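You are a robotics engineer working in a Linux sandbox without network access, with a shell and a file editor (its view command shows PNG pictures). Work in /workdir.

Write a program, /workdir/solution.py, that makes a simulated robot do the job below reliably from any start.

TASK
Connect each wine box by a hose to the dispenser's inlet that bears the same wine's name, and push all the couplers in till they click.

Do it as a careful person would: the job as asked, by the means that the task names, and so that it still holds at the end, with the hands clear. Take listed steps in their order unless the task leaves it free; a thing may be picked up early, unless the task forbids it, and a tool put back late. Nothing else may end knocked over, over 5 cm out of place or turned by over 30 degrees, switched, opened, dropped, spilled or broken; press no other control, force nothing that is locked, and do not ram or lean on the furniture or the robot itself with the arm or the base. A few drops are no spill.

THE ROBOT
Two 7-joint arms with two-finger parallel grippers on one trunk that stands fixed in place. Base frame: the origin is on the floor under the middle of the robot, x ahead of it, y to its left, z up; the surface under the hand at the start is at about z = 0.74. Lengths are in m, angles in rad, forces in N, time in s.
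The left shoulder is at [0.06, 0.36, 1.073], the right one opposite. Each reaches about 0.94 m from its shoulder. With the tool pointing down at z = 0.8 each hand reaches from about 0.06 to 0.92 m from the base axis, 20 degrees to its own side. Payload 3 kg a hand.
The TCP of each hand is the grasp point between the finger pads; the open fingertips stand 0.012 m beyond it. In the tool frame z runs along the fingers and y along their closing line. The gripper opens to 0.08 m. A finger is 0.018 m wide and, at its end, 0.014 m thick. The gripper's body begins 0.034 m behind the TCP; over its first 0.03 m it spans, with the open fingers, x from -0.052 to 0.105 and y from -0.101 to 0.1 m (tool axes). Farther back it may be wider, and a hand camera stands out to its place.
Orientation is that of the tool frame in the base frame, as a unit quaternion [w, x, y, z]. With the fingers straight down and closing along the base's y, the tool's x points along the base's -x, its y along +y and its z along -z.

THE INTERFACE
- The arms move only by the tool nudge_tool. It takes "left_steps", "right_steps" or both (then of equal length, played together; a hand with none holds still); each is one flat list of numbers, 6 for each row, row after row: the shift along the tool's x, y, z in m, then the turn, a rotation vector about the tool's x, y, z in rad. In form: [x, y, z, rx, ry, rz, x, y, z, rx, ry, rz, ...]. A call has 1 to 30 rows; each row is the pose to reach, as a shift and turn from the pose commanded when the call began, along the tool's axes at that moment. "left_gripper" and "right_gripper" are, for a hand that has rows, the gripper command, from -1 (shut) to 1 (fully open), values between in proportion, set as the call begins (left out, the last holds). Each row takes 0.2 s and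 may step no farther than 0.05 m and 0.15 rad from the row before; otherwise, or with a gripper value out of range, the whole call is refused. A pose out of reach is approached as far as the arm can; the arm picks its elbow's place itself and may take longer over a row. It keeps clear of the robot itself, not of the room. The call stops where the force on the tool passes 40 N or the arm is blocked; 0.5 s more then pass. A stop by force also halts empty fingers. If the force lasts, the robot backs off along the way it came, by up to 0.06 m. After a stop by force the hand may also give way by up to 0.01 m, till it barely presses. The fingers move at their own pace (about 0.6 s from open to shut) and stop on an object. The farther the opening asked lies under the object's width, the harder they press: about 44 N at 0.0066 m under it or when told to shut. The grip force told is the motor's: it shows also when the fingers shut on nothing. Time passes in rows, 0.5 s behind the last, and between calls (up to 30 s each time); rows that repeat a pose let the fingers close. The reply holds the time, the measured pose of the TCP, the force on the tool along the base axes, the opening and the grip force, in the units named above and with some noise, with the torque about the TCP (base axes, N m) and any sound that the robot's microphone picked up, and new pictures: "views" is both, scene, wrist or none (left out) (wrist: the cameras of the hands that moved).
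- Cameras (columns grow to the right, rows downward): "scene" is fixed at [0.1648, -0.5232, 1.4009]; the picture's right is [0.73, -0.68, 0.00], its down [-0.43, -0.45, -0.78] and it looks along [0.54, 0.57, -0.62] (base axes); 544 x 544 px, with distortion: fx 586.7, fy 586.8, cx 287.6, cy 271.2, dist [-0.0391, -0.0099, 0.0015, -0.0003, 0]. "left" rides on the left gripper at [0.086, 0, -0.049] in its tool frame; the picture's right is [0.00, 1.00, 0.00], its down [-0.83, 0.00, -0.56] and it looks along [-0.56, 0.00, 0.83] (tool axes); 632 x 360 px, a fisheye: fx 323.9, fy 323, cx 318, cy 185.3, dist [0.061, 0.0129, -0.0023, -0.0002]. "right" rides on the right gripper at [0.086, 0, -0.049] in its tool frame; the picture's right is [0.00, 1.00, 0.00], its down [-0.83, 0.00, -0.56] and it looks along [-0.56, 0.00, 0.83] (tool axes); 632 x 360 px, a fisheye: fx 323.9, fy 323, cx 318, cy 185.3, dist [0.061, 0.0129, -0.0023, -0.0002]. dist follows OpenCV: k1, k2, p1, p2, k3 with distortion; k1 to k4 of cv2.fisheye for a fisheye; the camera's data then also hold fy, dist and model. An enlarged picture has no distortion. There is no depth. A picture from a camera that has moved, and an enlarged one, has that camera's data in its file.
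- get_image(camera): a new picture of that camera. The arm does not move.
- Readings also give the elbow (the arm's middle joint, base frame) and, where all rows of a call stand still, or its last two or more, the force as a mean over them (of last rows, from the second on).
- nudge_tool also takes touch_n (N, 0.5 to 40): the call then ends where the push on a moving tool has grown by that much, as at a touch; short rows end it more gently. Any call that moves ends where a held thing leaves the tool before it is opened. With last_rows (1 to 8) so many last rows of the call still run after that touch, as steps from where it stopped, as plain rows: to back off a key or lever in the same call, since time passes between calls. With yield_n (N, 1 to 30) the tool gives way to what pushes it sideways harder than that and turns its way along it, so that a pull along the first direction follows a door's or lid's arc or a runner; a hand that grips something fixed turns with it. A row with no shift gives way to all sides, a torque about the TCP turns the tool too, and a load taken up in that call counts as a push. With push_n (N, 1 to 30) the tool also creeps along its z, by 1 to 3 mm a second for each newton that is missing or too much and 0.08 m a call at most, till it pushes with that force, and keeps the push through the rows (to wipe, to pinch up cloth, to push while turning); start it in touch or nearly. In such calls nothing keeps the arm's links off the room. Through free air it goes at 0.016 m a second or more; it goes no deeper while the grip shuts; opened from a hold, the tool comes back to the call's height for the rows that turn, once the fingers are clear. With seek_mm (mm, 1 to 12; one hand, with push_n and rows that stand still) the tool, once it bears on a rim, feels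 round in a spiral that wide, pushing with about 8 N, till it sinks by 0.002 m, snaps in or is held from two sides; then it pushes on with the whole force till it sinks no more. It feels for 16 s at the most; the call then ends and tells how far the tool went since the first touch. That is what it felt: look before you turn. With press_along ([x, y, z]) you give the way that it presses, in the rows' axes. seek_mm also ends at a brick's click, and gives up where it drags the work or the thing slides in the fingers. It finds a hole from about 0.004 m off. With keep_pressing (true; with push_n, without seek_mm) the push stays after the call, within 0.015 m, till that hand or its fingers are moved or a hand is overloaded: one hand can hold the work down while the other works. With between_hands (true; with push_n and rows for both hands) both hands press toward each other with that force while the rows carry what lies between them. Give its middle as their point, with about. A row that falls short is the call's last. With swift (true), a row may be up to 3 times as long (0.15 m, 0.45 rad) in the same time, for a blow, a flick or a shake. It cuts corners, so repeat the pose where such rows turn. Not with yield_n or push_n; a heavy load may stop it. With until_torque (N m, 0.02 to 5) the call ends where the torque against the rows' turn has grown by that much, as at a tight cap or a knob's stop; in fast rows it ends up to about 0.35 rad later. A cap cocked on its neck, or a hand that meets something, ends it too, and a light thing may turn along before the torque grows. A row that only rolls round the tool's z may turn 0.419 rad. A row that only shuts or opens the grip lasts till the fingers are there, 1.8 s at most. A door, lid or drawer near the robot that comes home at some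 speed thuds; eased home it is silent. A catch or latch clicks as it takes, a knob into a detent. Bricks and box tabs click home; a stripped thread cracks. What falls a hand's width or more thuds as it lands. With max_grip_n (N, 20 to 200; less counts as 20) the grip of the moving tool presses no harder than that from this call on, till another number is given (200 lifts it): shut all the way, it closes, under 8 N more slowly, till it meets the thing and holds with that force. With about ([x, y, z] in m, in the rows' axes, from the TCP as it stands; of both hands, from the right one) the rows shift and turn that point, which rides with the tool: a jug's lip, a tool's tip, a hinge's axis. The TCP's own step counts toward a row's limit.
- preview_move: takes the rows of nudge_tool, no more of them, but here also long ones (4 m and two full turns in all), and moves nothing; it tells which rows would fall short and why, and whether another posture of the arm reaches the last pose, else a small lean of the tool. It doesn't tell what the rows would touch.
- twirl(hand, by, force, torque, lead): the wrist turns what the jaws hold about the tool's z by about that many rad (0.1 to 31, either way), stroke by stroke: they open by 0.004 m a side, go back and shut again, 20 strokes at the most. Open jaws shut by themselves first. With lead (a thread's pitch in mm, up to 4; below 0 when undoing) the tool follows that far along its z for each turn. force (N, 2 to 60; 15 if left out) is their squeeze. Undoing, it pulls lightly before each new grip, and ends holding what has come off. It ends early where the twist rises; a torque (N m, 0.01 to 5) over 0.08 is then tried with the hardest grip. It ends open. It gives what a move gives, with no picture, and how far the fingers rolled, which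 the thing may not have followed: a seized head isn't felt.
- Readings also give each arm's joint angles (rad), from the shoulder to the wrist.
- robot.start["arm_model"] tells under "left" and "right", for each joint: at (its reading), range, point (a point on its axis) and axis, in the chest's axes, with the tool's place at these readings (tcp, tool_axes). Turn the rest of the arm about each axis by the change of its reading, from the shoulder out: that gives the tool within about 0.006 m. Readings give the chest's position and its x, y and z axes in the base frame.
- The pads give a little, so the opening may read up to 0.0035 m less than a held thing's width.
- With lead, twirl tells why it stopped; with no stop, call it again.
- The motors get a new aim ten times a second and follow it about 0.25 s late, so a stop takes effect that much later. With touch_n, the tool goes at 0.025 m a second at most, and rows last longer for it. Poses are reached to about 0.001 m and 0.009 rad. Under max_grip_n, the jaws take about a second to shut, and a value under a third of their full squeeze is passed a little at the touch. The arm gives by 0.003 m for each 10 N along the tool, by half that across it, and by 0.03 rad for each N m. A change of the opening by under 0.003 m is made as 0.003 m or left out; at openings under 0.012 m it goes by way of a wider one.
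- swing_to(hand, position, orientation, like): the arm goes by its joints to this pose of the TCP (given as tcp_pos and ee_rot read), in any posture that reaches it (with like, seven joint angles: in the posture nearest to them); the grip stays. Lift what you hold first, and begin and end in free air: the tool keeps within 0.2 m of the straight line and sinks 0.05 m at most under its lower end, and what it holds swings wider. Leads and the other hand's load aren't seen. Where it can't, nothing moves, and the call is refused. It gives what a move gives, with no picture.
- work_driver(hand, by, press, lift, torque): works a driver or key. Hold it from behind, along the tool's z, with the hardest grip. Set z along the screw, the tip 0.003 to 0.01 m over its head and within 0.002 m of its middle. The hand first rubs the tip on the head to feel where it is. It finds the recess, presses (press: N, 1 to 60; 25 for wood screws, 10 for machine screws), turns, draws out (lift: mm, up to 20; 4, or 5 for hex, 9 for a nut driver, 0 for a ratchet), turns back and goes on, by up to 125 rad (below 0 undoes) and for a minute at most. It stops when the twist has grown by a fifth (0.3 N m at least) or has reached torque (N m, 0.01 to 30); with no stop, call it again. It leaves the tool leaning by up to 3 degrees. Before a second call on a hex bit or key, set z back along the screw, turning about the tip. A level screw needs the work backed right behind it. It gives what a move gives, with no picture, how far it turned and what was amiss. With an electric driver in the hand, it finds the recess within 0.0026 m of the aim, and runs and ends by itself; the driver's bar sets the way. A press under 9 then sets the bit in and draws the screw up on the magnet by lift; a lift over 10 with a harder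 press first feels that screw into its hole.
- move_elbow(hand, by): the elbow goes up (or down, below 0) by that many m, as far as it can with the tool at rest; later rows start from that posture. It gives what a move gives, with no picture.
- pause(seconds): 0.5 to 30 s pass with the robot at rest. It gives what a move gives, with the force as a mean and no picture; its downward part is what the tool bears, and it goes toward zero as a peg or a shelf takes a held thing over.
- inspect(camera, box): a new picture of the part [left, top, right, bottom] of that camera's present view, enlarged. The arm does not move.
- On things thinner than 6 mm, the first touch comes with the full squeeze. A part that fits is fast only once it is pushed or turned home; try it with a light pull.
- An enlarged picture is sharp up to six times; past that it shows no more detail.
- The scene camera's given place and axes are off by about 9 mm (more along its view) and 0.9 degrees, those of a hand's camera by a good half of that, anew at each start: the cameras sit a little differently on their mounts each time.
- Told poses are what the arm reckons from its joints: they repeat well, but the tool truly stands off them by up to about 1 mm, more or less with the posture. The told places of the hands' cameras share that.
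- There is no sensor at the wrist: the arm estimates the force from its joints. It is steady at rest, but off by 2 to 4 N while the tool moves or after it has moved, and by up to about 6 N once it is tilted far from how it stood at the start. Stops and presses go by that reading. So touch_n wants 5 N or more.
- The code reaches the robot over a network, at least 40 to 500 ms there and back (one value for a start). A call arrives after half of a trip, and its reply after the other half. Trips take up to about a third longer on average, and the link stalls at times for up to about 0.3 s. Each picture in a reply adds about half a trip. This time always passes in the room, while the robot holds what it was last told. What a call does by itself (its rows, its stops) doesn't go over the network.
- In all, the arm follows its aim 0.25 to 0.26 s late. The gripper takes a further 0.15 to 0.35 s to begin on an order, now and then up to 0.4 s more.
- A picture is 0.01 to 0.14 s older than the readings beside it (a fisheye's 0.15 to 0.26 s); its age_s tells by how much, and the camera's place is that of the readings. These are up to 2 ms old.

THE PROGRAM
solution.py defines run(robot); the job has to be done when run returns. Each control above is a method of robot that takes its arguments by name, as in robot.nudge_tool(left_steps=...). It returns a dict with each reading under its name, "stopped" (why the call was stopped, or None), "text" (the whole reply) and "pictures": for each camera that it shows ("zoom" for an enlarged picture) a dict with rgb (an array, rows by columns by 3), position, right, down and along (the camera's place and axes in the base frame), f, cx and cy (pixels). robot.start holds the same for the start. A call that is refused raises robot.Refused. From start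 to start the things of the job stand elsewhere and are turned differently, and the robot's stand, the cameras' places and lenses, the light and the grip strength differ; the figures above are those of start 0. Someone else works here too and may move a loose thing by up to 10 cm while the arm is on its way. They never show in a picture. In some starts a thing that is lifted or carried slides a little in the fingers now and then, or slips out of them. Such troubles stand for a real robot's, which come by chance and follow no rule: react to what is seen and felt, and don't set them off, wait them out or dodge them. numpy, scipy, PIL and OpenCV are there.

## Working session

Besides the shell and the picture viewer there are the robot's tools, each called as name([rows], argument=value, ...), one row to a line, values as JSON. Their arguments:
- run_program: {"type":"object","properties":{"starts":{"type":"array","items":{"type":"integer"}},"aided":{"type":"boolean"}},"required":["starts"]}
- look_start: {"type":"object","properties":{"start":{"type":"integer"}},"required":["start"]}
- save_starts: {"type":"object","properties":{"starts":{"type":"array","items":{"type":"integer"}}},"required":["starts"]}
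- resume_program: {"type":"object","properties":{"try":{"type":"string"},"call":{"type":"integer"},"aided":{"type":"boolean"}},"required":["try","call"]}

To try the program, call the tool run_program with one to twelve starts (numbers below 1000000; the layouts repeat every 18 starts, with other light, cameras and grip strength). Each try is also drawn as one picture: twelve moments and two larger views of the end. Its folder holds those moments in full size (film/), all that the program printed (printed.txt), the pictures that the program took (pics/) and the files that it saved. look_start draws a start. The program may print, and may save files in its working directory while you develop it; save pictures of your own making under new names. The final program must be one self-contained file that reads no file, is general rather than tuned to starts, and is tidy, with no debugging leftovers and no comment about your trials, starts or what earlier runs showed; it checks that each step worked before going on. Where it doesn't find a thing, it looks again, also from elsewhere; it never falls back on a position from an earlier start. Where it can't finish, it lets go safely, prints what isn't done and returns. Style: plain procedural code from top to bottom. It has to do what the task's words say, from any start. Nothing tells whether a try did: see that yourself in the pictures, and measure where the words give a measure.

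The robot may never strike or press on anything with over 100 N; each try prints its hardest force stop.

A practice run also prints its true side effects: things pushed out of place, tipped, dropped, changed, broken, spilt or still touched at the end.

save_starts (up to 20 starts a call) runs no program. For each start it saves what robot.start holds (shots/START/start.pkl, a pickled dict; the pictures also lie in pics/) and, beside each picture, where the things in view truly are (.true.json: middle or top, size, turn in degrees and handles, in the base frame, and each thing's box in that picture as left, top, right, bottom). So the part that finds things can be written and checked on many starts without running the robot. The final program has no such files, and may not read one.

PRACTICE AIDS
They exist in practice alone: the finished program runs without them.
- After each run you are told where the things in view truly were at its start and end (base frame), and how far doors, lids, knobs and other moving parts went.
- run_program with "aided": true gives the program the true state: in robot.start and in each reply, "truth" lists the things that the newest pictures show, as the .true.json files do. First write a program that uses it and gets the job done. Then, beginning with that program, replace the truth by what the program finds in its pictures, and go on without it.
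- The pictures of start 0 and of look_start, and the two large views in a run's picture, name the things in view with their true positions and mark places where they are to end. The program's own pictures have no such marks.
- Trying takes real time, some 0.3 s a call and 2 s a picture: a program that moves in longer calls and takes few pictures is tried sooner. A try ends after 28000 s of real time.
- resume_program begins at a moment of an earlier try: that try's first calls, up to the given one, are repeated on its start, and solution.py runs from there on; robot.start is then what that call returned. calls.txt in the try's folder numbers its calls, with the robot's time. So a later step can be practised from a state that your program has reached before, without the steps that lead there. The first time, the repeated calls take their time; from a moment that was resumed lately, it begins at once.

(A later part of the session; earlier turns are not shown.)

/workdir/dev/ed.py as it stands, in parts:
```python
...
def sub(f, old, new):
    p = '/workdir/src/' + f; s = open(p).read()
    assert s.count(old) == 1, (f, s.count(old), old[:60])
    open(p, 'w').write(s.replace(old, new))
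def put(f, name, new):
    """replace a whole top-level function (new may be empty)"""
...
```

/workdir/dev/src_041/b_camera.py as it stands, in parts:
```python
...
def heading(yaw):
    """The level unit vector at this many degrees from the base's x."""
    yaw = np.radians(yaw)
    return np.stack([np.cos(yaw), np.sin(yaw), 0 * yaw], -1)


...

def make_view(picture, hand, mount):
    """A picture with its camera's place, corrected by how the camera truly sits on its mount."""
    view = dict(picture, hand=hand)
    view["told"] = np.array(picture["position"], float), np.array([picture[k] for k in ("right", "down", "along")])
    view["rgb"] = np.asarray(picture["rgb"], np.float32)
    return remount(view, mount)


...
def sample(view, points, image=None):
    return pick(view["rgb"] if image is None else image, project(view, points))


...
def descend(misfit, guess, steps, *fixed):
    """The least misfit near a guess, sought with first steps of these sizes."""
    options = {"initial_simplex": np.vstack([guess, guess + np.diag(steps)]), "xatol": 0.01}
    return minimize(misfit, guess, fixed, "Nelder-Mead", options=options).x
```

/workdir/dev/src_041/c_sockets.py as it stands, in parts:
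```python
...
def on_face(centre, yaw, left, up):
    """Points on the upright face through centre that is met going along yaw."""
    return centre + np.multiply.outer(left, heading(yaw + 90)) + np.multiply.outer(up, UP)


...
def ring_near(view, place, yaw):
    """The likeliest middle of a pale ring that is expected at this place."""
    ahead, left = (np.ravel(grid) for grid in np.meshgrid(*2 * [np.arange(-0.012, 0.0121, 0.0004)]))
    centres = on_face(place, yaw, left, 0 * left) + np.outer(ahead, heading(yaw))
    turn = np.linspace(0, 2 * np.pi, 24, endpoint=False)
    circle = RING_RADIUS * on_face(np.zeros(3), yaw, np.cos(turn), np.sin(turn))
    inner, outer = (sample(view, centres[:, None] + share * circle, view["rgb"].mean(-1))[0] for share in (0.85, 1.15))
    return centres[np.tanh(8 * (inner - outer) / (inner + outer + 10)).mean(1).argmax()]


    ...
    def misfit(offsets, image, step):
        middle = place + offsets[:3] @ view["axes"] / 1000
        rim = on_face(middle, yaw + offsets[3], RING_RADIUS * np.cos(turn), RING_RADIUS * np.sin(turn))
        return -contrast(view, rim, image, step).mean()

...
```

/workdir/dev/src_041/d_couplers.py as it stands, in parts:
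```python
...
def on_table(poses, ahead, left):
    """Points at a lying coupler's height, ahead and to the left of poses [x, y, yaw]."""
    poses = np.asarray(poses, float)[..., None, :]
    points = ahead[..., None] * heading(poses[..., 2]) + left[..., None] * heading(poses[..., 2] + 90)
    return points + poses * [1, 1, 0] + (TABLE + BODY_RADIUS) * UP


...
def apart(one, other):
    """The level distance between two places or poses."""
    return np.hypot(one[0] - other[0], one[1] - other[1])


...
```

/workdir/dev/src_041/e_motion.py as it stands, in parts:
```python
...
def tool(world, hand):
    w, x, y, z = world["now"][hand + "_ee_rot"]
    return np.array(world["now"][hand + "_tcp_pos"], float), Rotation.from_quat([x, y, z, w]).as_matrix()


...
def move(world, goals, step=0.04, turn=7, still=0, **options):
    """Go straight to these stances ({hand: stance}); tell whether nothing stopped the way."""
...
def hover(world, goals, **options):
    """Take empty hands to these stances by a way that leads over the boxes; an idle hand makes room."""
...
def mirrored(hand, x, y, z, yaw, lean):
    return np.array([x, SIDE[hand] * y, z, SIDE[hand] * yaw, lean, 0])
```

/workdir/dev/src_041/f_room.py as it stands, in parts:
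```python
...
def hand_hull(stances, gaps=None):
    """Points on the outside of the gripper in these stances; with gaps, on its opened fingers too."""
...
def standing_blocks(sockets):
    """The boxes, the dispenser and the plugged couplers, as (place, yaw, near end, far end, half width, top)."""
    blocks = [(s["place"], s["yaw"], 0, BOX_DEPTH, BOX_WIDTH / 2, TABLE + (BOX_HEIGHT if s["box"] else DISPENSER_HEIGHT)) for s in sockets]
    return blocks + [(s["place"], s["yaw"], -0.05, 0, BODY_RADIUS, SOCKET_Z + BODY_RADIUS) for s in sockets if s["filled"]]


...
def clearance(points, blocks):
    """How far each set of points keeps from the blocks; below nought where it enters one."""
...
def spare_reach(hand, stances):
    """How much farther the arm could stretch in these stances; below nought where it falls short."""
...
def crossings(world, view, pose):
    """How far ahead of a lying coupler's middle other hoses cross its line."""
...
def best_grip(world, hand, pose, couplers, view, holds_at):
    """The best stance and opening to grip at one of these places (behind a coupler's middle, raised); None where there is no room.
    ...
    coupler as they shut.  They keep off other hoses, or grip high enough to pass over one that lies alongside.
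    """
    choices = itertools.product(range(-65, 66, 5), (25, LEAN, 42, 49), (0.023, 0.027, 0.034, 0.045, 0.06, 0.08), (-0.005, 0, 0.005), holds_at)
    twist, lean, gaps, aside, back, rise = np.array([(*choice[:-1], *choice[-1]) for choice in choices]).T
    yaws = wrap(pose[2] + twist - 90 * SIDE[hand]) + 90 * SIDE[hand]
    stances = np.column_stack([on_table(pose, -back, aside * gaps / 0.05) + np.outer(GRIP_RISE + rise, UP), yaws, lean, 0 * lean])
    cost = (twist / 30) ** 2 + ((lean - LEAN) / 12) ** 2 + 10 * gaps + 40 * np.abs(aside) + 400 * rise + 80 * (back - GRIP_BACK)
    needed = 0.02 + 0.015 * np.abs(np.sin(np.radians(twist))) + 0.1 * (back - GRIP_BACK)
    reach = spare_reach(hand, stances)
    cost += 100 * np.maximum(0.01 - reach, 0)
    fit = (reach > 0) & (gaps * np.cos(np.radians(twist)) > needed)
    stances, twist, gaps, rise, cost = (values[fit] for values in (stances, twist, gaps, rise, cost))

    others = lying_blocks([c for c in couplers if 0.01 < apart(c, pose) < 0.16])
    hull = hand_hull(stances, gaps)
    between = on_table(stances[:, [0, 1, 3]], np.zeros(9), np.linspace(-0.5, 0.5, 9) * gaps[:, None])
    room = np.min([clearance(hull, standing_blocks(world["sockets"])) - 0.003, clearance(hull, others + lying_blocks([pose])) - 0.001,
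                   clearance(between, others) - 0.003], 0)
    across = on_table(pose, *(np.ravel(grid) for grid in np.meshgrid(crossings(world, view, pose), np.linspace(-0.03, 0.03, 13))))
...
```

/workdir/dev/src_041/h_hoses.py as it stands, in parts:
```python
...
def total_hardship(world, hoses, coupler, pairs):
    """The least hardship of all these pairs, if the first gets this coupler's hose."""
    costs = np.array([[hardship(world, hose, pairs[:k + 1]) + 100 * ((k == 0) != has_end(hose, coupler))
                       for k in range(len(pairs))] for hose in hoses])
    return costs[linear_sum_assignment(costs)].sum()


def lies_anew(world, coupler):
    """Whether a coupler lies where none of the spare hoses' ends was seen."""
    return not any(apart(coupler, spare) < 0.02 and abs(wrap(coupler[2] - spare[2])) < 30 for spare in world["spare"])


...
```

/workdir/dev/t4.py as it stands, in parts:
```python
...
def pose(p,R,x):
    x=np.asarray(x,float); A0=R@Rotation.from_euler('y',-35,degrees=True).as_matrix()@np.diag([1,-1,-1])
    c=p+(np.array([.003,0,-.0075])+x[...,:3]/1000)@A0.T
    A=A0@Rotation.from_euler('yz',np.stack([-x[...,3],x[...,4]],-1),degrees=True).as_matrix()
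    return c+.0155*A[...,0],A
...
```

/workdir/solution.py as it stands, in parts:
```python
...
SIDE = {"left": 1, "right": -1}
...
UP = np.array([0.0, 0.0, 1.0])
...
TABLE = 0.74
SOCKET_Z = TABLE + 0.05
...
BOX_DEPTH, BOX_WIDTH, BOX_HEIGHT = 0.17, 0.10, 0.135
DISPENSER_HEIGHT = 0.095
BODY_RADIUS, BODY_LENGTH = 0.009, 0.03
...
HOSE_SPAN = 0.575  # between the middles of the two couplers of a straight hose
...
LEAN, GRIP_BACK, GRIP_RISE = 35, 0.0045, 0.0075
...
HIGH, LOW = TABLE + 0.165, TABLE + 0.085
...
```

```bash
cd /workdir && cat src/h_hoses.py
```

```text
# ---------------------------------------------------------------- handling the hoses

def feel_grip(world, hand):
    """How the coupler sits in the fingers, as its pin's tip and way in the tool's axes; None if it can't be plugged so."""
    if not holds(world, hand) or not 0.014 < finger_gap(world, hand) < 0.0178:
        say("grip gap", finger_gap(world, hand))  #D
        return None
    picture = world["robot"].inspect(camera=hand, box=[228, 180, 408, 360])["pictures"]["zoom"]
    view = make_view(picture, hand, world["mount"][hand])
    tip, way, match = fit_held(view, *tool(world, hand))
    finger_ends = np.array([[0.009, 0, 0.012], [-0.009, 0, 0.012]])
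    free_length = ((tip - finger_ends) @ way).min()
    askew = np.degrees(np.arccos(min(way @ NOMINAL_GRIP[1], 1)))
    say("grip", hand, "tip", 1000 * hand_axes(0, LEAN, 0) @ tip, "way", np.degrees(hand_axes(0, LEAN, 0) @ way)[1:], "match", match, "free", 1000 * free_length, "gap", 1000 * finger_gap(world, hand))  #D
    keep("grip", view, tool(world, hand), tip, way)  #D
    return (tip, way) if match > 0.35 and free_length > PIN_LENGTH + 0.001 and askew < 18 else None


def look_down_on(world, hand, near, yaw, within):
    """Find the coupler at this pose from right above it; give it, those round it and the picture, or None."""
    for _ in range(3):
        choices = np.array([[*(np.r_[near[:2], HIGH] - back * heading(yaw)), yaw, LEAN, 0] for back in (0.042, 0.02, 0, -0.02)])
        above = choices[np.minimum(spare_reach(hand, choices), 0.005).argmax()]
        hover(world, {hand: above}, still=3, **{hand + "_gripper": 1.0})
        view = look(world, hand)
        couplers = lying_couplers(world, [view])
        pose = min(couplers, key=lambda c: apart(c, near) + abs(wrap(c[2] - near[2])) / 3000, default=None)
        say("look down", hand, near, "found", pose)  #D
        if pose is None or apart(pose, near) > within:
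            return None
        if apart(pose, near) < 0.03:
            break
        near = pose
    return pose, couplers, view


def grasp(world, hand, plan):
    """Come down as planned and shut the fingers, gently at first; tell whether they hold one thing and no more."""
    goal = plan["stance"]
    say("grasp", hand, goal, "gap", plan["gap"], "cost", plan["cost"], "twist", plan["twist"], "pull", plan["pull"])  #D
    move(world, {hand: at_level(goal, HIGH)}, **{hand + "_gripper": plan["gap"] / 0.04 - 1})
    if move(world, {hand: at_level(goal, goal[2] + 0.02)}, step=0.02, touch_n=10):
        move(world, {hand: goal}, step=0.004, still=1, touch_n=8)
    say("landed", 1000 * (tool(world, hand)[0] - goal[:3]))  #D
    if np.linalg.norm(tool(world, hand)[0] - goal[:3]) > 0.008:
        return False
    set_fingers(world, hand, 0, max_grip_n=20)
    say("shut gently", finger_gap(world, hand), world["now"][hand + "_grasp_force"], world["now"][hand + "_ft_force"])  #D
    if holds(world, hand) and not 0.0195 < finger_gap(world, hand) < 0.026:
        set_fingers(world, hand, 0, max_grip_n=200)
        say("shut", finger_gap(world, hand), world["now"][hand + "_grasp_force"], world["now"][hand + "_ft_force"])  #D
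        return holds(world, hand)
    return False


def let_go(world, hand):
    set_fingers(world, hand, max(finger_gap(world, hand) + 0.014, 0.025))
    rise(world, hand, HIGH)


def tow(world, goals):
    """Carry couplers to these stances, off the table and clear of the boxes; tell whether nothing held them back."""
    for hand in goals:
        bend_wrist(world, hand)
    now = {hand: stance(world, hand) for hand in goals}
    legs = [{hand: at_level(pose, max(pose[2], LOW)) for hand, pose in leg.items()} for leg in (now, goals)]
    path = np.vstack([np.linspace(legs[0][hand], legs[1][hand], 20) for hand in goals])
    if clearance(hand_hull(path, np.full(len(path), 0.02)), standing_blocks(world["sockets"])).min() < 0.004:
        legs[1:1] = [{hand: np.r_[min(pose[0], 0.63), pose[1:]] for hand, pose in leg.items()} for leg in legs]
    legs = [leg for leg, last in zip(legs + [goals], [now] + legs) if any(np.abs(leg[hand] - last[hand]).max() > 0.003 for hand in goals)]
    return all(move(world, leg, step=0.025, turn=6, touch_n=12) for leg in legs)


def lay_down(world, hand, pose, lean):
    """Lay the held coupler on the table at this pose, and let go."""
    place = on_table(pose, np.array([-GRIP_BACK]), np.zeros(1))[0] + (GRIP_RISE + 0.001) * UP
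    say("lay down", hand, pose)  #D
    tow(world, {hand: np.r_[place[:2], LOW, pose[2], lean, 0]})
    move(world, {hand: at_level(stance(world, hand), place[2])}, step=0.005, touch_n=7)
    let_go(world, hand)


def waiting_stance(hand, socket):
    """Where a hand keeps the hose nearly straight and off the table while its other end is at this socket."""
    return np.array([0.66, socket["place"][1] + SIDE[hand] * 0.42, HIGH + 0.06, SIDE[hand] * 60, LEAN, 0])


def put_aside(world, hand):
    """Lay what the hand holds on bare table, with the hose stretched out if its other end is plugged."""
    for pair in world["pairs"]:
        if holds(world, hand) and pair[OTHER[hand]]["filled"] and not pair[hand]["filled"]:
            tow(world, {hand: waiting_stance(hand, pair[OTHER[hand]])})
    if holds(world, hand):
        lay_down(world, hand, free_spot(world, hand, look(world, hand), stance(world, hand)[[0, 1, 3]]), LEAN)


def take(world, hand, near, yaw, within):
    """Pick up the coupler at this pose so that it can be plugged, pulling it clear or laying it out anew where need be."""
    for _ in range(4):
        found = look_down_on(world, hand, near, yaw, within)
        plan = found and plan_grasp(world, hand, *found)
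        if not plan:
            return False
        near, yaw = found[0], plan["stance"][3]
        gripped = grasp(world, hand, plan)
        if gripped and plan["pull"]:
            way = -plan["pull"] * heading(near[2])
            way[0] += np.clip(0.68 - near[0] - way[0], -0.05, 0)
            shift(world, hand, way + 0.002 * UP, step=0.005, touch_n=10)
            near = near + np.r_[(tool(world, hand)[0] - plan["stance"][:3])[:2], 0]
        elif gripped and finger_gap(world, hand) > 0.012:
            shift(world, hand, 0.03 * UP, step=0.015, still=3)
            world["grip"][hand] = feel_grip(world, hand)
            if world["grip"][hand]:
                return True
            if holds(world, hand) and finger_gap(world, hand) > 0.012:
                near = free_spot(world, hand, found[2], near)
                crosswise = plan["twist"] * (finger_gap(world, hand) > 0.026)
                lay_down(world, hand, near + [0, 0, crosswise], plan["stance"][4])
                near[:2], yaw = tool(world, hand)[0][:2], near[2]
        if holds(world, hand):
            let_go(world, hand)
        world["tried"].append(plan["stance"])
    return False


def hang(world, hand):
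    """Lift the held hose till it hangs free of all others; tell whether nothing held it back.

    It is first drawn outward, since a hose that crosses it close behind the coupler would be carried up.
    """
    goal = stance(world, hand)
    out = SIDE[hand] * goal[1]
    goal[:3] = np.clip(goal[0], 0.6, 0.68), SIDE[hand] * np.clip(0.42, out + 0.03, out + 0.14), LOW
    if not tow(world, {hand: goal}) or not shift(world, hand, (HIGH - LOW) * UP, touch_n=12):
        return False
    bend_wrist(world, hand)
    return move(world, {hand: mirrored(hand, 0.73, -0.05, TABLE + HOSE_SPAN + 0.13, 0, 85)}, step=0.025, turn=6, touch_n=12)


def lay_out(world, hand):
    """Lay the held hose straight on top of all others, its far end on bare table; tell whether it is still held."""
    other, outward = OTHER[hand], SIDE[hand]
    hover(world, {other: mirrored(other, 0.59, 0.36, HIGH + 0.08, 0, LEAN)}, **{other + "_gripper": 1.0})
    hangs = hang(world, hand)
    if not holds(world, hand):
        return False
    x, y, _ = free_spot(world, other, look(world, other), np.array([0.66, -0.06 * outward, -90 * outward]))
    world["robot"].get_image(camera="scene")  #D
    say("hangs", hangs, np.array(world["now"][hand + "_joint angles"]), "spot", x, y)  #D
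    arc = [(x + 0.06, -0.02, 0.6, 0, 85), (x + 0.05, 0.2, 0.52, 15, 70), (x + 0.01, 0.43, 0.3, 50, 50)] if hangs else []
    for ahead, out, height, yaw, lean in arc:
        move(world, {hand: mirrored(hand, ahead, outward * y + out, TABLE + height, yaw, lean)}, step=0.025, turn=6)
    tow(world, {hand: mirrored(hand, (x + 0.62) / 2, outward * y + 0.545, LOW, 80, LEAN)})
    return holds(world, hand)


def draw_out(world, hand):
    """Draw the held hose along till its other end follows and is free to be taken.

    The other hand watches from above.  Give that end's pose and the yaw to take it with, or None.
    """
    other, before, patience = OTHER[hand], [], 0
    for out in np.arange(SIDE[hand] * tool(world, hand)[0][1], HOSE_SPAN + 0.1, 0.025):
        goal = at_level(stance(world, hand), LOW)
        way = out - SIDE[hand] * goal[1]
        goal[:2] += np.clip(0.62 - goal[0], -0.6 * way, 0.6 * way), SIDE[hand] * way
        if goal[0] < 0.65:
            goal[3] += np.clip(SIDE[hand] * 80 - goal[3], -500 * way, 500 * way)
        if not tow(world, {hand: goal}) or not holds(world, hand):
            return None
        if not before or SIDE[other] * tool(world, other)[0][1] > HOSE_SPAN - out + 0.06:
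            hover(world, {other: mirrored(other, 0.6, HOSE_SPAN - out - 0.04, HIGH + 0.04, 0, LEAN)}, still=3, **{other + "_gripper": 1.0})
        view = look(world, other)
        couplers = lying_couplers(world, [view])
        gone = [b for b in before if all(apart(b, c) > 0.008 for c in couplers)]
        moved = [c for c in couplers if all(apart(c, b) > 0.008 for b in before) and any(apart(c, g) < 0.04 for g in gone)]
        ends = [c for c in moved if abs(apart(c, goal) - HOSE_SPAN) < 0.025]
        before = couplers
        plan = len(ends) == 1 and plan_grasp(world, other, ends[0], couplers, view)
        say("drawn to", goal[:2], "moved", moved, "length", [apart(c, goal) for c in moved], plan and (plan["cost"], plan["pull"]), world["now"][hand + "_ft_force"])  #D
        if plan and not plan["pull"]:
            patience += 2 if out < HOSE_SPAN + 0.07 else 15
            about_to_pass_under = (np.abs(crossings(world, view, ends[0]) + 0.035) < 0.013).any()
            if plan["cost"] < patience + 6 * about_to_pass_under:
                world["spare"] += [c for c in couplers if c is not ends[0]]
                return ends[0], plan["stance"][3]
    return None


def guess_hoses(couplers):
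    """The couplers two by two as they are likely to share a hose; a lone one gets a made-up mate."""
    options = [(abs(apart(a, b) - HOSE_SPAN - 0.01) + 0.3 * abs(a[0] - b[0]), a, b) for a, b in itertools.combinations(couplers, 2)]
    options += [(0.1, a, np.array([a[0], a[1] - np.sign(a[2]) * HOSE_SPAN, -a[2]])) for a in couplers]
    hoses = []
    for _, *ends in sorted(options, key=lambda option: option[0]):
        if not any(has_end(hose, end) for hose in hoses for end in ends):
            hoses.append(ends)
    return hoses


def has_end(hose, coupler):
    return any(end is coupler for end in hose)


def hardship(world, hose, pairs):
    """How awkward a hose is for the last of these pairs, once the others are plugged and their hoses lie over it."""
    plugged = [s for s in world["sockets"] if s["filled"]] + [s for pair in pairs[:-1] for s in pair.values()]
    aside = max(min([abs((np.r_[end[:2], 0] - s["place"]) @ heading(s["yaw"] + 90)) for s in plugged], default=1) for end in hose)
    middle = np.mean([end[0] - 0.15 * heading(end[2])[0] for end in hose])
    off_centre = max(30 * (middle - 0.66), 15 * (0.61 - middle), 40 * (0.585 - min(end[0] for end in hose)), 0)
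    return np.clip(250 * (0.06 - aside), 0, 5) + len(plugged) * off_centre


def total_hardship(world, hoses, coupler, pairs):
    """The least hardship of all these pairs, if the first gets this coupler's hose."""
    costs = np.array([[hardship(world, hose, pairs[:k + 1]) + 100 * ((k == 0) != has_end(hose, coupler))
                       for k in range(len(pairs))] for hose in hoses])
    return costs[linear_sum_assignment(costs)].sum()


def lies_anew(world, coupler):
    """Whether a coupler lies where none of the spare hoses' ends was seen."""
    return not any(apart(coupler, spare) < 0.02 and abs(wrap(coupler[2] - spare[2])) < 30 for spare in world["spare"])


def take_first_end(world, pairs, views):
    """Take a coupler for the first of these pairs: of a hose that came down on the others, else of one that would be awkward later."""
    if len(lying_couplers(world, views)) < sum(not s["filled"] for s in world["sockets"]):
        views = views + look_from(world, 0.59, 0.42, 0.26, 0, 40)
    couplers = lying_couplers(world, views)
    hoses, offers = guess_hoses(couplers), []
    for hand, pose in itertools.product(SIDE, couplers):
        view = min(views, key=lambda v: apart(v["place"], pose))
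        plan = SIDE[hand] * heading(pose[2])[1] > -0.3 and plan_grasp(world, hand, pose, couplers, view)
        if plan:
            cost = 0.6 * plan["cost"] + 10 * max(0.1 - SIDE[hand] * pose[1], 0) + total_hardship(world, hoses, pose, pairs)
            offers.append((cost - 25 * lies_anew(world, pose), hand, pose, plan["stance"]))
    say("offers", [(round(o[0], 1), o[1][0], (100 * o[2][:2]).round().astype(int).tolist()) for o in sorted(offers, key=lambda o: o[0])])  #D
    if not offers:
        return False
    _, hand, pose, goal = min(offers, key=lambda offer: offer[0])
    taken = take(world, hand, pose, goal[3], 0.12)
    world["tried"].append(goal)
    world["spare"] = couplers
    return taken


def take_other_end(world):
    """With one end of a hose in a hand, get the other end into the other hand; tell whether both hold."""
    for _ in range(3):
        lead = next((hand for hand in SIDE if holds(world, hand)), None)
        end = lead and lay_out(world, lead) and draw_out(world, lead)
        if end and take(world, OTHER[lead], *end, 0.025) and holds(world, lead):
            return True
    return False


def take_again(world, hand):
    """Pick up the end that this hand held last: the coupler near that place that is not one of the spare hoses'."""
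    place = world["held_at"][hand]
    for offset in ((0, 0), (-0.06, 0.12), (-0.06, -0.12)):
        hover(world, {hand: np.r_[np.clip(place[0] + offset[0], 0.55, 0.66), place[1] + offset[1], HIGH + 0.05, 0, LEAN, 0]},
              still=3, **{hand + "_gripper": 1.0})
        couplers = lying_couplers(world, [look(world, hand)])
        loose = [c for c in couplers if apart(c, place) < 0.25 and lies_anew(world, c)]
        say("again", hand, place, loose)  #D
        if loose:
            return take(world, hand, min(loose, key=lambda c: apart(c, place)), 0, 0.04)
    return False


def bring_up(world, goals, pair):
    """Carry the held ends to their stances.

    A loop that slid over the table would sweep spare hoses off it, so the second end comes down from high above.
    """
    if ends_in(pair):
        span = apart(pair["left"]["place"], pair["right"]["place"])
        height = SOCKET_Z + np.sqrt(max(0.42 ** 2 - span ** 2, 0.11 ** 2))
        if not tow(world, {hand: at_level(goal, height) for hand, goal in goals.items()}):
            return False
    return tow(world, goals)


def sight_socket(world, hand, socket):
    """Measure a socket from just in front of it, with the camera that also sees the pin; tell whether it was there."""
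    view = look(world, hand)
    ring = ring_near(view, socket["place"], socket["yaw"])
    zoom = look_closer(world, view, ring, 70)
    keep("ring", view, zoom, {k: v for k, v in socket.items() if k != "views"}, tool(world, hand))  #D
    place, yaw, sharpness = fit_mouth(zoom, ring, socket["yaw"])
    say("socket", place, yaw, "by", 1000 * (place - socket["place"]), yaw - socket["yaw"], "sharp", sharpness)  #D
    if sharpness < 0.45 or abs(place[2] - SOCKET_Z) > 0.004:
        return False
    socket.update(place=place, yaw=yaw)
    return True


def slide_in(world, hand, socket):
    """Line the pin up and slide it into the mouth of its socket; tell whether it went in."""
    grip = world["grip"][hand]
    roll, _ = plug_room(world["sockets"], hand, socket, grip)
    if move(world, {hand: line_up(hand, socket, grip, 0.004, roll)}, step=0.012, still=2):
        move(world, {hand: line_up(hand, socket, grip, -0.007, roll)}, step=0.001, touch_n=6)
    place, axes = tool(world, hand)
    say("slid", 1000 * (socket["place"] - place - axes @ grip[0]) @ heading(socket["yaw"]), world["now"][hand + "_ft_force"], "roll", roll)  #D
    return (place + axes @ grip[0] - socket["place"]) @ heading(socket["yaw"]) > 0.0023


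def push_home(world, hand, socket):
    """Push the coupler in, turning along with a box that gives way; tell whether it clicked."""
    yaw = socket["yaw"]
    for force in (28, 30, 30, 30):
        place, axes = tool(world, hand)
        nudge(world, {hand: np.zeros((12, 6))}, push_n=force, yield_n=3, press_along=(heading(yaw) @ axes).tolist())
        say("push short", 1000 * (socket["place"] - tool(world, hand)[0] - tool(world, hand)[1] @ world["grip"][hand][0]) @ heading(socket["yaw"]), stance(world, hand)[3:], world["now"][hand + "_ft_force"], world["heard"])  #D
        if world["heard"].rfind("snap") > world["heard"].rfind("pop"):
            return True
        if not holds(world, hand):
            break
        if socket["box"]:
            turn = np.clip((place - tool(world, hand)[0]) @ heading(yaw + 90) / BOX_DEPTH, -0.1, 0.1)
            nudge(world, {hand: np.r_[0, 0, 0, turn * UP @ axes]}, about=world["grip"][hand][0].tolist())
            yaw += np.degrees(turn)
    return False


def push_anew(world, hand, socket):
    """Take a fresh grip on a coupler that sticks in its socket, and push once more; tell whether it clicked."""
    say("push anew", hand)  #D
    set_fingers(world, hand, 0.028)
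    shift(world, hand, -0.006 * heading(socket["yaw"]), step=0.004)
    roll, _ = plug_room(world["sockets"], hand, socket)
    move(world, {hand: line_up(hand, socket, NOMINAL_GRIP, -0.006, roll)}, step=0.004, turn=3, touch_n=10)
    set_fingers(world, hand, 0)
    world["grip"][hand] = NOMINAL_GRIP
    return holds(world, hand) and push_home(world, hand, socket)


def plug(world, hand, pair):
    """Line the held coupler up with its socket by sight, push it home and let go.

    A coupler that sits badly in the fingers is laid down, to be taken anew.  Tell whether the work
    can go on without a new look at the boxes.
    """
    other, socket = OTHER[hand], pair[hand]
    for attempt in range(3):
        roll, room = plug_room(world["sockets"], hand, socket, world["grip"][hand])
        say("plug", hand, socket["place"], "roll", roll, "room", room)  #D
        if room < 0.001:
            break
        goals = {hand: line_up(hand, socket, world["grip"][hand], 0.042, roll)}
        if holds(world, other):
            goals[other] = waiting_stance(other, socket)
        if not (bring_up(world, goals, pair) if attempt == 0 else move(world, goals, step=0.005)):
            return not all(holds(world, each) for each in goals)
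        world["grip"][hand] = feel_grip(world, hand)
        if not sight_socket(world, hand, socket):
            return False
        if not world["grip"][hand]:
            break
        world["heard"] = ""
        entered = slide_in(world, hand, socket)
        if entered and (push_home(world, hand, socket) or push_anew(world, hand, socket)):
            socket["filled"] = True
            set_fingers(world, hand, 0.028)
            shift(world, hand, -0.04 * tool(world, hand)[1][:, 2], step=0.015)
            hover(world, {hand: mirrored(hand, 0.58, max(0.36, SIDE[hand] * socket["place"][1]), HIGH + 0.05, 0, LEAN)})
            return True
        shift(world, hand, -0.03 * heading(socket["yaw"]), step=0.004)
        if entered or not holds(world, hand):
            return False
    put_aside(world, hand)
    return True


def connect(world, pairs, views):
    """Join the first of these pairs by one hose, the inlet first, or finish that job where one end is in already."""
    pair = pairs[0]
    going = ends_in(pair) or take_first_end(world, pairs, views)
    for _ in range(8):
        todo = sorted([hand for hand in SIDE if not pair[hand]["filled"]], key=lambda hand: pair[hand]["box"])
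        if not todo:
            world.update(tried=[], spare=[])
        if not going or not todo:
            return
        if all(holds(world, hand) for hand in todo):
            going = plug(world, todo[0], pair)
        else:
            going = take_again(world, todo[0]) if len(todo) == 1 else take_other_end(world)


def ends_in(pair):
    return sum(socket["filled"] for socket in pair.values())
```

```bash
cd /workdir && cp solution.py dev/solution_before_tidy.py && cp -r src dev/src_042 && grep -n "bearing" src/*.py dev/debug.py | head; awk 'length>120 {print FILENAME":"FNR": "$0}' src/*.py | grep -v '#D$'; cat dev/ed.py; python3 -m pyflakes solution.py 2>&1 | head
```

```text
src/b_camera.py:15:def bearing(v):
src/c_sockets.py:28:         values, inside = sample(view, on_face(centre, yaw, np.outer(np.cos(turn), radii), np.outer(np.sin(turn), radii)), grey)
src/c_sockets.py:107:     curves = socket + np.einsum("yij,enj->yeni", Rotation.from_euler("z", yaws[:, None], degrees=True).as_matrix(), edges)
src/c_sockets.py:163:     fronts = [patch(view, box, 0.055, 0.02, 0.06, 0.0007 * scale) for view in box["views"] for scale in np.arange(0.9, 1.65, 0.05)]
src/d_couplers.py:68:         return np.column_stack([np.linspace(*np.broadcast_to(ahead, 2), 16), radius * np.sin(turn), radius * np.cos(turn)])
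src/d_couplers.py:99:     offsets = min([descend(misfit, fit, [0.1, 0.1, 0.3, 0.5, 0.3], sharp, 1) for fit in best], key=lambda fit: misfit(fit, sharp, 1))
src/e_motion.py:52:         if any(np.linalg.norm(tool(world, hand)[0] - (starts[hand] + part[-1] * ways[hand])[:3]) > 0.012 for hand in goals):
src/f_room.py:8:     body = [(x, y, z) for half, z in ((0.017, -0.034), (0.025, -0.07), (0.025, -0.11)) for x in (-half, half) for y in bar]
src/f_room.py:13:         finger = [(x, y, z) for x, z in ((0.009, 0.012), (0, 0.012), (-0.009, 0.012), (-0.009, 0)) for y in (0, 0.007, 0.014)]
src/f_room.py:14:         finger = np.array(finger + [(-0.011, 0.026, -0.02), (0.011, 0.026, -0.02)]) + np.reshape(gaps, (-1, 1, 1)) * [0, 0.5, 0]
src/f_room.py:21:     blocks = [(s["place"], s["yaw"], 0, BOX_DEPTH, BOX_WIDTH / 2, TABLE + (BOX_HEIGHT if s["box"] else DISPENSER_HEIGHT)) for s in sockets]
src/f_room.py:22:     return blocks + [(s["place"], s["yaw"], -0.05, 0, BODY_RADIUS, SOCKET_Z + BODY_RADIUS) for s in sockets if s["filled"]]
src/f_room.py:36:         outside = np.maximum(np.maximum(near - ahead, ahead - far), np.maximum(np.abs(left) - half, points[..., 2] - top))
src/f_room.py:62:     ahead, left = (np.ravel(grid) for grid in np.meshgrid(np.arange(-0.13, 0.061, 0.002), np.arange(-0.06, 0.061, 0.002)))
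src/f_room.py:70:     stretches = [s["place"] - np.outer(np.arange(0.04, 0.115, 0.003), heading(s["yaw"])) for s in sockets if s["filled"]]
src/f_room.py:90:     """The best stance and opening to grip at one of these places (behind a coupler's middle, raised); None where there is no room.
src/f_room.py:95:     choices = itertools.product(range(-65, 66, 5), (25, LEAN, 42, 49), (0.023, 0.027, 0.034, 0.045, 0.06, 0.08), (-0.005, 0, 0.005), holds_at)
src/f_room.py:98:     stances = np.column_stack([on_table(pose, -back, aside * gaps / 0.05) + np.outer(GRIP_RISE + rise, UP), yaws, lean, 0 * lean])
src/f_room.py:99:     cost = (twist / 30) ** 2 + ((lean - LEAN) / 12) ** 2 + 10 * gaps + 40 * np.abs(aside) + 400 * rise + 80 * (back - GRIP_BACK)
src/f_room.py:109:     room = np.min([clearance(hull, standing_blocks(world["sockets"])) - 0.003, clearance(hull, others + lying_blocks([pose])) - 0.001,
src/f_room.py:111:     across = on_table(pose, *(np.ravel(grid) for grid in np.meshgrid(crossings(world, view, pose), np.linspace(-0.03, 0.03, 13))))
src/f_room.py:126:     """How to take a coupler; one that lies under another hose or in a tight spot is first pulled clear by its own hose."""
src/f_room.py:133:     plan = best_grip(world, hand, pose, couplers, view, [(max(pull - 0.025, 0.035) + more, 0) for more in (0, 0.012, 0.024)])
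src/f_room.py:142:     stances = np.column_stack([on_table(poses, np.zeros(1), np.zeros(1))[:, 0] + GRIP_RISE * UP, poses[:, 2], np.outer(np.ones(len(poses)), [LEAN, 0])])
src/f_room.py:143:     room = np.minimum(clearance(hand_hull(stances, np.full(len(poses), 0.04)), standing_blocks(world["sockets"])), spare_reach(hand, stances))
src/f_room.py:144:     ahead, left = (np.ravel(grid) for grid in np.meshgrid(np.arange(-0.03, 0.031, 0.004), np.arange(-0.032, 0.033, 0.004)))
src/f_room.py:165:     best = np.argmax(np.minimum(room, 0.012) + 3 * np.minimum(spare_reach(hand, stances), 0.004) - 0.0001 * np.abs(rolls))
src/g_boxes.py:43:         gaps = np.reshape([apart(k["place"], s["place"]) + 0.02 * k["filled"] for k in known for s in seen], (len(known), -1))
src/h_hoses.py:6:     """How the coupler sits in the fingers, as its pin's tip and way in the tool's axes; None if it can't be plugged so."""
src/h_hoses.py:24:         choices = np.array([[*(np.r_[near[:2], HIGH] - back * heading(yaw)), yaw, LEAN, 0] for back in (0.042, 0.02, 0, -0.02)])
src/h_hoses.py:72:     legs = [leg for leg, last in zip(legs + [goals], [now] + legs) if any(np.abs(leg[hand] - last[hand]).max() > 0.003 for hand in goals)]
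src/h_hoses.py:100:     """Pick up the coupler at this pose so that it can be plugged, pulling it clear or laying it out anew where need be."""
src/h_hoses.py:140:     return move(world, {hand: mirrored(hand, 0.73, -0.05, TABLE + HOSE_SPAN + 0.13, 0, 85)}, step=0.025, turn=6, touch_n=12)
src/h_hoses.py:175:             hover(world, {other: mirrored(other, 0.6, HOSE_SPAN - out - 0.04, HIGH + 0.04, 0, LEAN)}, still=3, **{other + "_gripper": 1.0})
src/h_hoses.py:179:         moved = [c for c in couplers if all(apart(c, b) > 0.008 for b in before) and any(apart(c, g) < 0.04 for g in gone)]
src/h_hoses.py:195:     options = [(abs(apart(a, b) - HOSE_SPAN - 0.01) + 0.3 * abs(a[0] - b[0]), a, b) for a, b in itertools.combinations(couplers, 2)]
src/h_hoses.py:211:     aside = max(min([abs((np.r_[end[:2], 0] - s["place"]) @ heading(s["yaw"] + 90)) for s in plugged], default=1) for end in hose)
src/h_hoses.py:230:     """Take a coupler for the first of these pairs: of a hose that came down on the others, else of one that would be awkward later."""
src/h_hoses.py:239:             cost = 0.6 * plan["cost"] + 10 * max(0.1 - SIDE[hand] * pose[1], 0) + total_hardship(world, hoses, pose, pairs)
src/h_hoses.py:265:         hover(world, {hand: np.r_[np.clip(place[0] + offset[0], 0.55, 0.66), place[1] + offset[1], HIGH + 0.05, 0, LEAN, 0]},
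src/z_main.py:6:     """Half-done pairs come first, then short loops near the middle, so that later hoses have few of them to get past."""
import re
def sub(f, old, new):
    p = '/workdir/src/' + f; s = open(p).read()
    assert s.count(old) == 1, (f, s.count(old), old[:60])
    open(p, 'w').write(s.replace(old, new))
def put(f, name, new):
    """replace a whole top-level function (new may be empty)"""
    p = '/workdir/src/' + f; s = open(p).read()
    m = re.search(r'^def %s\(.*?(?=^def |^# ---|\Z)' % name, s, re.S | re.M)
    assert m, name
    tail = s[m.end():]
    new = new.strip('\n')
    s = s[:m.start()] + (new + '\n\n\n' if new else '') + tail
    open(p, 'w').write(s.rstrip('\n') + '\n')
python3.13: No module named pyflakes
```

```bash
cd /workdir && cat > /tmp/tidy.py <<'EOF'
exec(open('/workdir/dev/ed.py').read())
put('b_camera.py', 'bearing', '')
def brk(f, before, after, indent):
    """break a line between the two texts (joined by a space)"""
    sub(f, before + ' ' + after, before + '\n' + ' ' * indent + after)

sub('c_sockets.py', '''        values, inside = sample(view, on_face(centre, yaw, np.outer(np.cos(turn), radii), np.outer(np.sin(turn), radii)), grey)
''', '''        rays = on_face(centre, yaw, np.outer(np.cos(turn), radii), np.outer(np.sin(turn), radii))
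        values, inside = sample(view, rays, grey)
''')
sub('c_sockets.py', '''    curves = socket + np.einsum("yij,enj->yeni", Rotation.from_euler("z", yaws[:, None], degrees=True).as_matrix(), edges)
''', '''    turns = Rotation.from_euler("z", yaws[:, None], degrees=True).as_matrix()
    curves = socket + np.einsum("yij,enj->yeni", turns, edges)
''')
brk('c_sockets.py', '0.06, 0.0007 * scale)', 'for view in box["views"]', 14)
sub('d_couplers.py', '''        return np.column_stack([np.linspace(*np.broadcast_to(ahead, 2), 16), radius * np.sin(turn), radius * np.cos(turn)])
''', '''        along = np.linspace(*np.broadcast_to(ahead, 2), 16)
        return np.column_stack([along, radius * np.sin(turn), radius * np.cos(turn)])
''')
sub('d_couplers.py', '''    offsets = min([descend(misfit, fit, [0.1, 0.1, 0.3, 0.5, 0.3], sharp, 1) for fit in best], key=lambda fit: misfit(fit, sharp, 1))
''', '''    refined = [descend(misfit, fit, [0.1, 0.1, 0.3, 0.5, 0.3], sharp, 1) for fit in best]
    offsets = min(refined, key=lambda fit: misfit(fit, sharp, 1))
''')
sub('e_motion.py', '''        if any(np.linalg.norm(tool(world, hand)[0] - (starts[hand] + part[-1] * ways[hand])[:3]) > 0.012 for hand in goals):
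''', '''        aims = {hand: (starts[hand] + part[-1] * ways[hand])[:3] for hand in goals}
        if any(np.linalg.norm(tool(world, hand)[0] - aims[hand]) > 0.012 for hand in goals):
''')
brk('f_room.py', '(0.025, -0.07), (0.025, -0.11))', 'for x in (-half, half)', 12)
sub('f_room.py', '''        finger = [(x, y, z) for x, z in ((0.009, 0.012), (0, 0.012), (-0.009, 0.012), (-0.009, 0)) for y in (0, 0.007, 0.014)]
        finger = np.array(finger + [(-0.011, 0.026, -0.02), (0.011, 0.026, -0.02)]) + np.reshape(gaps, (-1, 1, 1)) * [0, 0.5, 0]
''', '''        corners = (0.009, 0.012), (0, 0.012), (-0.009, 0.012), (-0.009, 0)
        finger = [(x, y, z) for x, z in corners for y in (0, 0.007, 0.014)]
        finger += [(-0.011, 0.026, -0.02), (0.011, 0.026, -0.02)]
        finger = np.array(finger) + np.reshape(gaps, (-1, 1, 1)) * [0, 0.5, 0]
''')
sub('f_room.py', '''    blocks = [(s["place"], s["yaw"], 0, BOX_DEPTH, BOX_WIDTH / 2, TABLE + (BOX_HEIGHT if s["box"] else DISPENSER_HEIGHT)) for s in sockets]
    return blocks + [(s["place"], s["yaw"], -0.05, 0, BODY_RADIUS, SOCKET_Z + BODY_RADIUS) for s in sockets if s["filled"]]
''', '''    tops = [TABLE + (BOX_HEIGHT if s["box"] else DISPENSER_HEIGHT) for s in sockets]
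    blocks = [(s["place"], s["yaw"], 0, BOX_DEPTH, BOX_WIDTH / 2, top) for s, top in zip(sockets, tops)]
    plugged = [(s["place"], s["yaw"], -0.05, 0, BODY_RADIUS, SOCKET_Z + BODY_RADIUS) for s in sockets if s["filled"]]
    return blocks + plugged
''')
sub('f_room.py', '''        outside = np.maximum(np.maximum(near - ahead, ahead - far), np.maximum(np.abs(left) - half, points[..., 2] - top))
''', '''        outside = np.max([near - ahead, ahead - far, np.abs(left) - half, points[..., 2] - top], 0)
''')
# one helper for the flattened grids
sub('b_camera.py', '''def make_view(''', '''def flat_grid(first, second):
    """Every pair of these values, as two flat arrays."""
    return [grid.ravel() for grid in np.meshgrid(first, second)]


def make_view(''')
sub('c_sockets.py', '''(np.ravel(grid) for grid in np.meshgrid(*2 * [np.arange(-0.012, 0.0121, 0.0004)]))''', '''flat_grid(*2 * [np.arange(-0.012, 0.0121, 0.0004)])''')
sub('f_room.py', '''(np.ravel(grid) for grid in np.meshgrid(np.arange(-0.13, 0.061, 0.002), np.arange(-0.06, 0.061, 0.002)))''', '''flat_grid(np.arange(-0.13, 0.061, 0.002), np.arange(-0.06, 0.061, 0.002))''')
sub('f_room.py', '''*(np.ravel(grid) for grid in np.meshgrid(crossings(world, view, pose), np.linspace(-0.03, 0.03, 13))))''', '''*flat_grid(crossings(world, view, pose), np.linspace(-0.03, 0.03, 13)))''')
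sub('f_room.py', '''(np.ravel(grid) for grid in np.meshgrid(np.arange(-0.03, 0.031, 0.004), np.arange(-0.032, 0.033, 0.004)))''', '''flat_grid(np.arange(-0.03, 0.031, 0.004), np.arange(-0.032, 0.033, 0.004))''')
sub('f_room.py', '''    stretches = [s["place"] - np.outer(np.arange(0.04, 0.115, 0.003), heading(s["yaw"])) for s in sockets if s["filled"]]
    return np.reshape(stretches, (-1, 3))
''', '''    stretch = np.arange(0.04, 0.115, 0.003)
    return np.reshape([s["place"] - np.outer(stretch, heading(s["yaw"])) for s in sockets if s["filled"]], (-1, 3))
''')
sub('f_room.py', '''    """The best stance and opening to grip at one of these places (behind a coupler's middle, raised); None where there is no room.
''', '''    """The best stance and opening to grip at one of these places (behind a coupler's middle, raised), or None.
''')
sub('f_room.py', '''    choices = itertools.product(range(-65, 66, 5), (25, LEAN, 42, 49), (0.023, 0.027, 0.034, 0.045, 0.06, 0.08), (-0.005, 0, 0.005), holds_at)
''', '''    openings = 0.023, 0.027, 0.034, 0.045, 0.06, 0.08
    choices = itertools.product(range(-65, 66, 5), (25, LEAN, 42, 49), openings, (-0.005, 0, 0.005), holds_at)
''')
sub('f_room.py', '''    stances = np.column_stack([on_table(pose, -back, aside * gaps / 0.05) + np.outer(GRIP_RISE + rise, UP), yaws, lean, 0 * lean])
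    cost = (twist / 30) ** 2 + ((lean - LEAN) / 12) ** 2 + 10 * gaps + 40 * np.abs(aside) + 400 * rise + 80 * (back - GRIP_BACK)
''', '''    places = on_table(pose, -back, aside * gaps / 0.05) + np.outer(GRIP_RISE + rise, UP)
    stances = np.column_stack([places, yaws, lean, 0 * lean])
    cost = (twist / 30) ** 2 + ((lean - LEAN) / 12) ** 2 + 10 * gaps + 40 * np.abs(aside) + 400 * rise
    cost += 80 * (back - GRIP_BACK)
''')
brk('f_room.py', 'standing_blocks(world["sockets"])) - 0.003,', 'clearance(hull, others', 19)
sub('f_room.py', '''    """How to take a coupler; one that lies under another hose or in a tight spot is first pulled clear by its own hose."""''',
 '''    """How to take a coupler; one that lies under another hose or in a tight spot is first pulled clear by its hose."""''')
sub('f_room.py', '''    plan = best_grip(world, hand, pose, couplers, view, [(max(pull - 0.025, 0.035) + more, 0) for more in (0, 0.012, 0.024)])
''', '''    behind = [(max(pull - 0.025, 0.035) + more, 0) for more in (0, 0.012, 0.024)]
    plan = best_grip(world, hand, pose, couplers, view, behind)
''')
sub('f_room.py', '''    stances = np.column_stack([on_table(poses, np.zeros(1), np.zeros(1))[:, 0] + GRIP_RISE * UP, poses[:, 2], np.outer(np.ones(len(poses)), [LEAN, 0])])
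    room = np.minimum(clearance(hand_hull(stances, np.full(len(poses), 0.04)), standing_blocks(world["sockets"])), spare_reach(hand, stances))
''', '''    stances = np.array([(x, y, TABLE + BODY_RADIUS + GRIP_RISE, yaw, LEAN, 0) for x, y, yaw in poses])
    hull = hand_hull(stances, np.full(len(poses), 0.04))
    room = np.minimum(clearance(hull, standing_blocks(world["sockets"])), spare_reach(hand, stances))
''')
sub('f_room.py', '''    best = np.argmax(np.minimum(room, 0.012) + 3 * np.minimum(spare_reach(hand, stances), 0.004) - 0.0001 * np.abs(rolls))
''', '''    reach = spare_reach(hand, stances)
    best = np.argmax(np.minimum(room, 0.012) + 3 * np.minimum(reach, 0.004) - 0.0001 * np.abs(rolls))
''')
sub('g_boxes.py', '''        gaps = np.reshape([apart(k["place"], s["place"]) + 0.02 * k["filled"] for k in known for s in seen], (len(known), -1))
''', '''        gaps = np.array([[apart(k["place"], s["place"]) + 0.02 * k["filled"] for s in seen] for k in known])
''')
sub('h_hoses.py', '''    """How the coupler sits in the fingers, as its pin's tip and way in the tool's axes; None if it can't be plugged so."""''',
 '''    """The held coupler's pin, as its tip and way in the tool's axes; None if it can't be plugged as it sits."""''')
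sub('h_hoses.py', '''        choices = np.array([[*(np.r_[near[:2], HIGH] - back * heading(yaw)), yaw, LEAN, 0] for back in (0.042, 0.02, 0, -0.02)])
''', '''        places = np.r_[near[:2], HIGH] - np.outer((0.042, 0.02, 0, -0.02), heading(yaw))
        choices = np.array([(*place, yaw, LEAN, 0) for place in places])
''')
brk('h_hoses.py', 'zip(legs + [goals], [now] + legs)', 'if any(np.abs', 12)
sub('h_hoses.py', '''    """Pick up the coupler at this pose so that it can be plugged, pulling it clear or laying it out anew where need be."""''',
 '''    """Pick up the coupler at this pose so that it can be plugged; pull it clear or lay it out anew where need be."""''')
sub('h_hoses.py', '''    return move(world, {hand: mirrored(hand, 0.73, -0.05, TABLE + HOSE_SPAN + 0.13, 0, 85)}, step=0.025, turn=6, touch_n=12)
''', '''    aloft = mirrored(hand, 0.73, -0.05, TABLE + HOSE_SPAN + 0.13, 0, 85)
    return move(world, {hand: aloft}, step=0.025, turn=6, touch_n=12)
''')
sub('h_hoses.py', '''            hover(world, {other: mirrored(other, 0.6, HOSE_SPAN - out - 0.04, HIGH + 0.04, 0, LEAN)}, still=3, **{other + "_gripper": 1.0})
''', '''            lookout = mirrored(other, 0.6, HOSE_SPAN - out - 0.04, HIGH + 0.04, 0, LEAN)
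            hover(world, {other: lookout}, still=3, **{other + "_gripper": 1.0})
''')
brk('h_hoses.py', 'moved = [c for c in couplers', 'if all(apart(c, b) > 0.008', 17)
brk('h_hoses.py', '0.3 * abs(a[0] - b[0]), a, b)', 'for a, b in', 15)
sub('h_hoses.py', '''    aside = max(min([abs((np.r_[end[:2], 0] - s["place"]) @ heading(s["yaw"] + 90)) for s in plugged], default=1) for end in hose)
''', '''    aside = max(min([abs((np.r_[end[:2], 0] - s["place"]) @ heading(s["yaw"] + 90)) for s in plugged], default=1)
                for end in hose)
''')
sub('h_hoses.py', '''    """Take a coupler for the first of these pairs: of a hose that came down on the others, else of one that would be awkward later."""''',
 '''    """Take a coupler for the first pair: of a hose that came down on the others, else of one that would get awkward."""''')
sub('h_hoses.py', '''            cost = 0.6 * plan["cost"] + 10 * max(0.1 - SIDE[hand] * pose[1], 0) + total_hardship(world, hoses, pose, pairs)
            offers.append((cost - 25 * lies_anew(world, pose), hand, pose, plan["stance"]))
''', '''            cost = 0.6 * plan["cost"] + 10 * max(0.1 - SIDE[hand] * pose[1], 0)
            cost += total_hardship(world, hoses, pose, pairs) - 25 * lies_anew(world, pose)
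            offers.append((cost, hand, pose, plan["stance"]))
''')
sub('h_hoses.py', '''        hover(world, {hand: np.r_[np.clip(place[0] + offset[0], 0.55, 0.66), place[1] + offset[1], HIGH + 0.05, 0, LEAN, 0]},
              still=3, **{hand + "_gripper": 1.0})
''', '''        lookout = np.r_[np.clip(place[0] + offset[0], 0.55, 0.66), place[1] + offset[1], HIGH + 0.05, 0, LEAN, 0]
        hover(world, {hand: lookout}, still=3, **{hand + "_gripper": 1.0})
''')
sub('z_main.py', '''    """Half-done pairs come first, then short loops near the middle, so that later hoses have few of them to get past."""''',
 '''    """Half-done pairs come first, then short loops near the middle, so that later hoses have few to get past."""''')
EOF
python3 /tmp/tidy.py && ./build.sh final && awk 'length>120 {print FILENAME":"FNR": "length": "$0}' solution.py; diff dev/solution_before_tidy.py solution.py | grep -c '^[<>]'
```

```text
1266 solution.py
123
```

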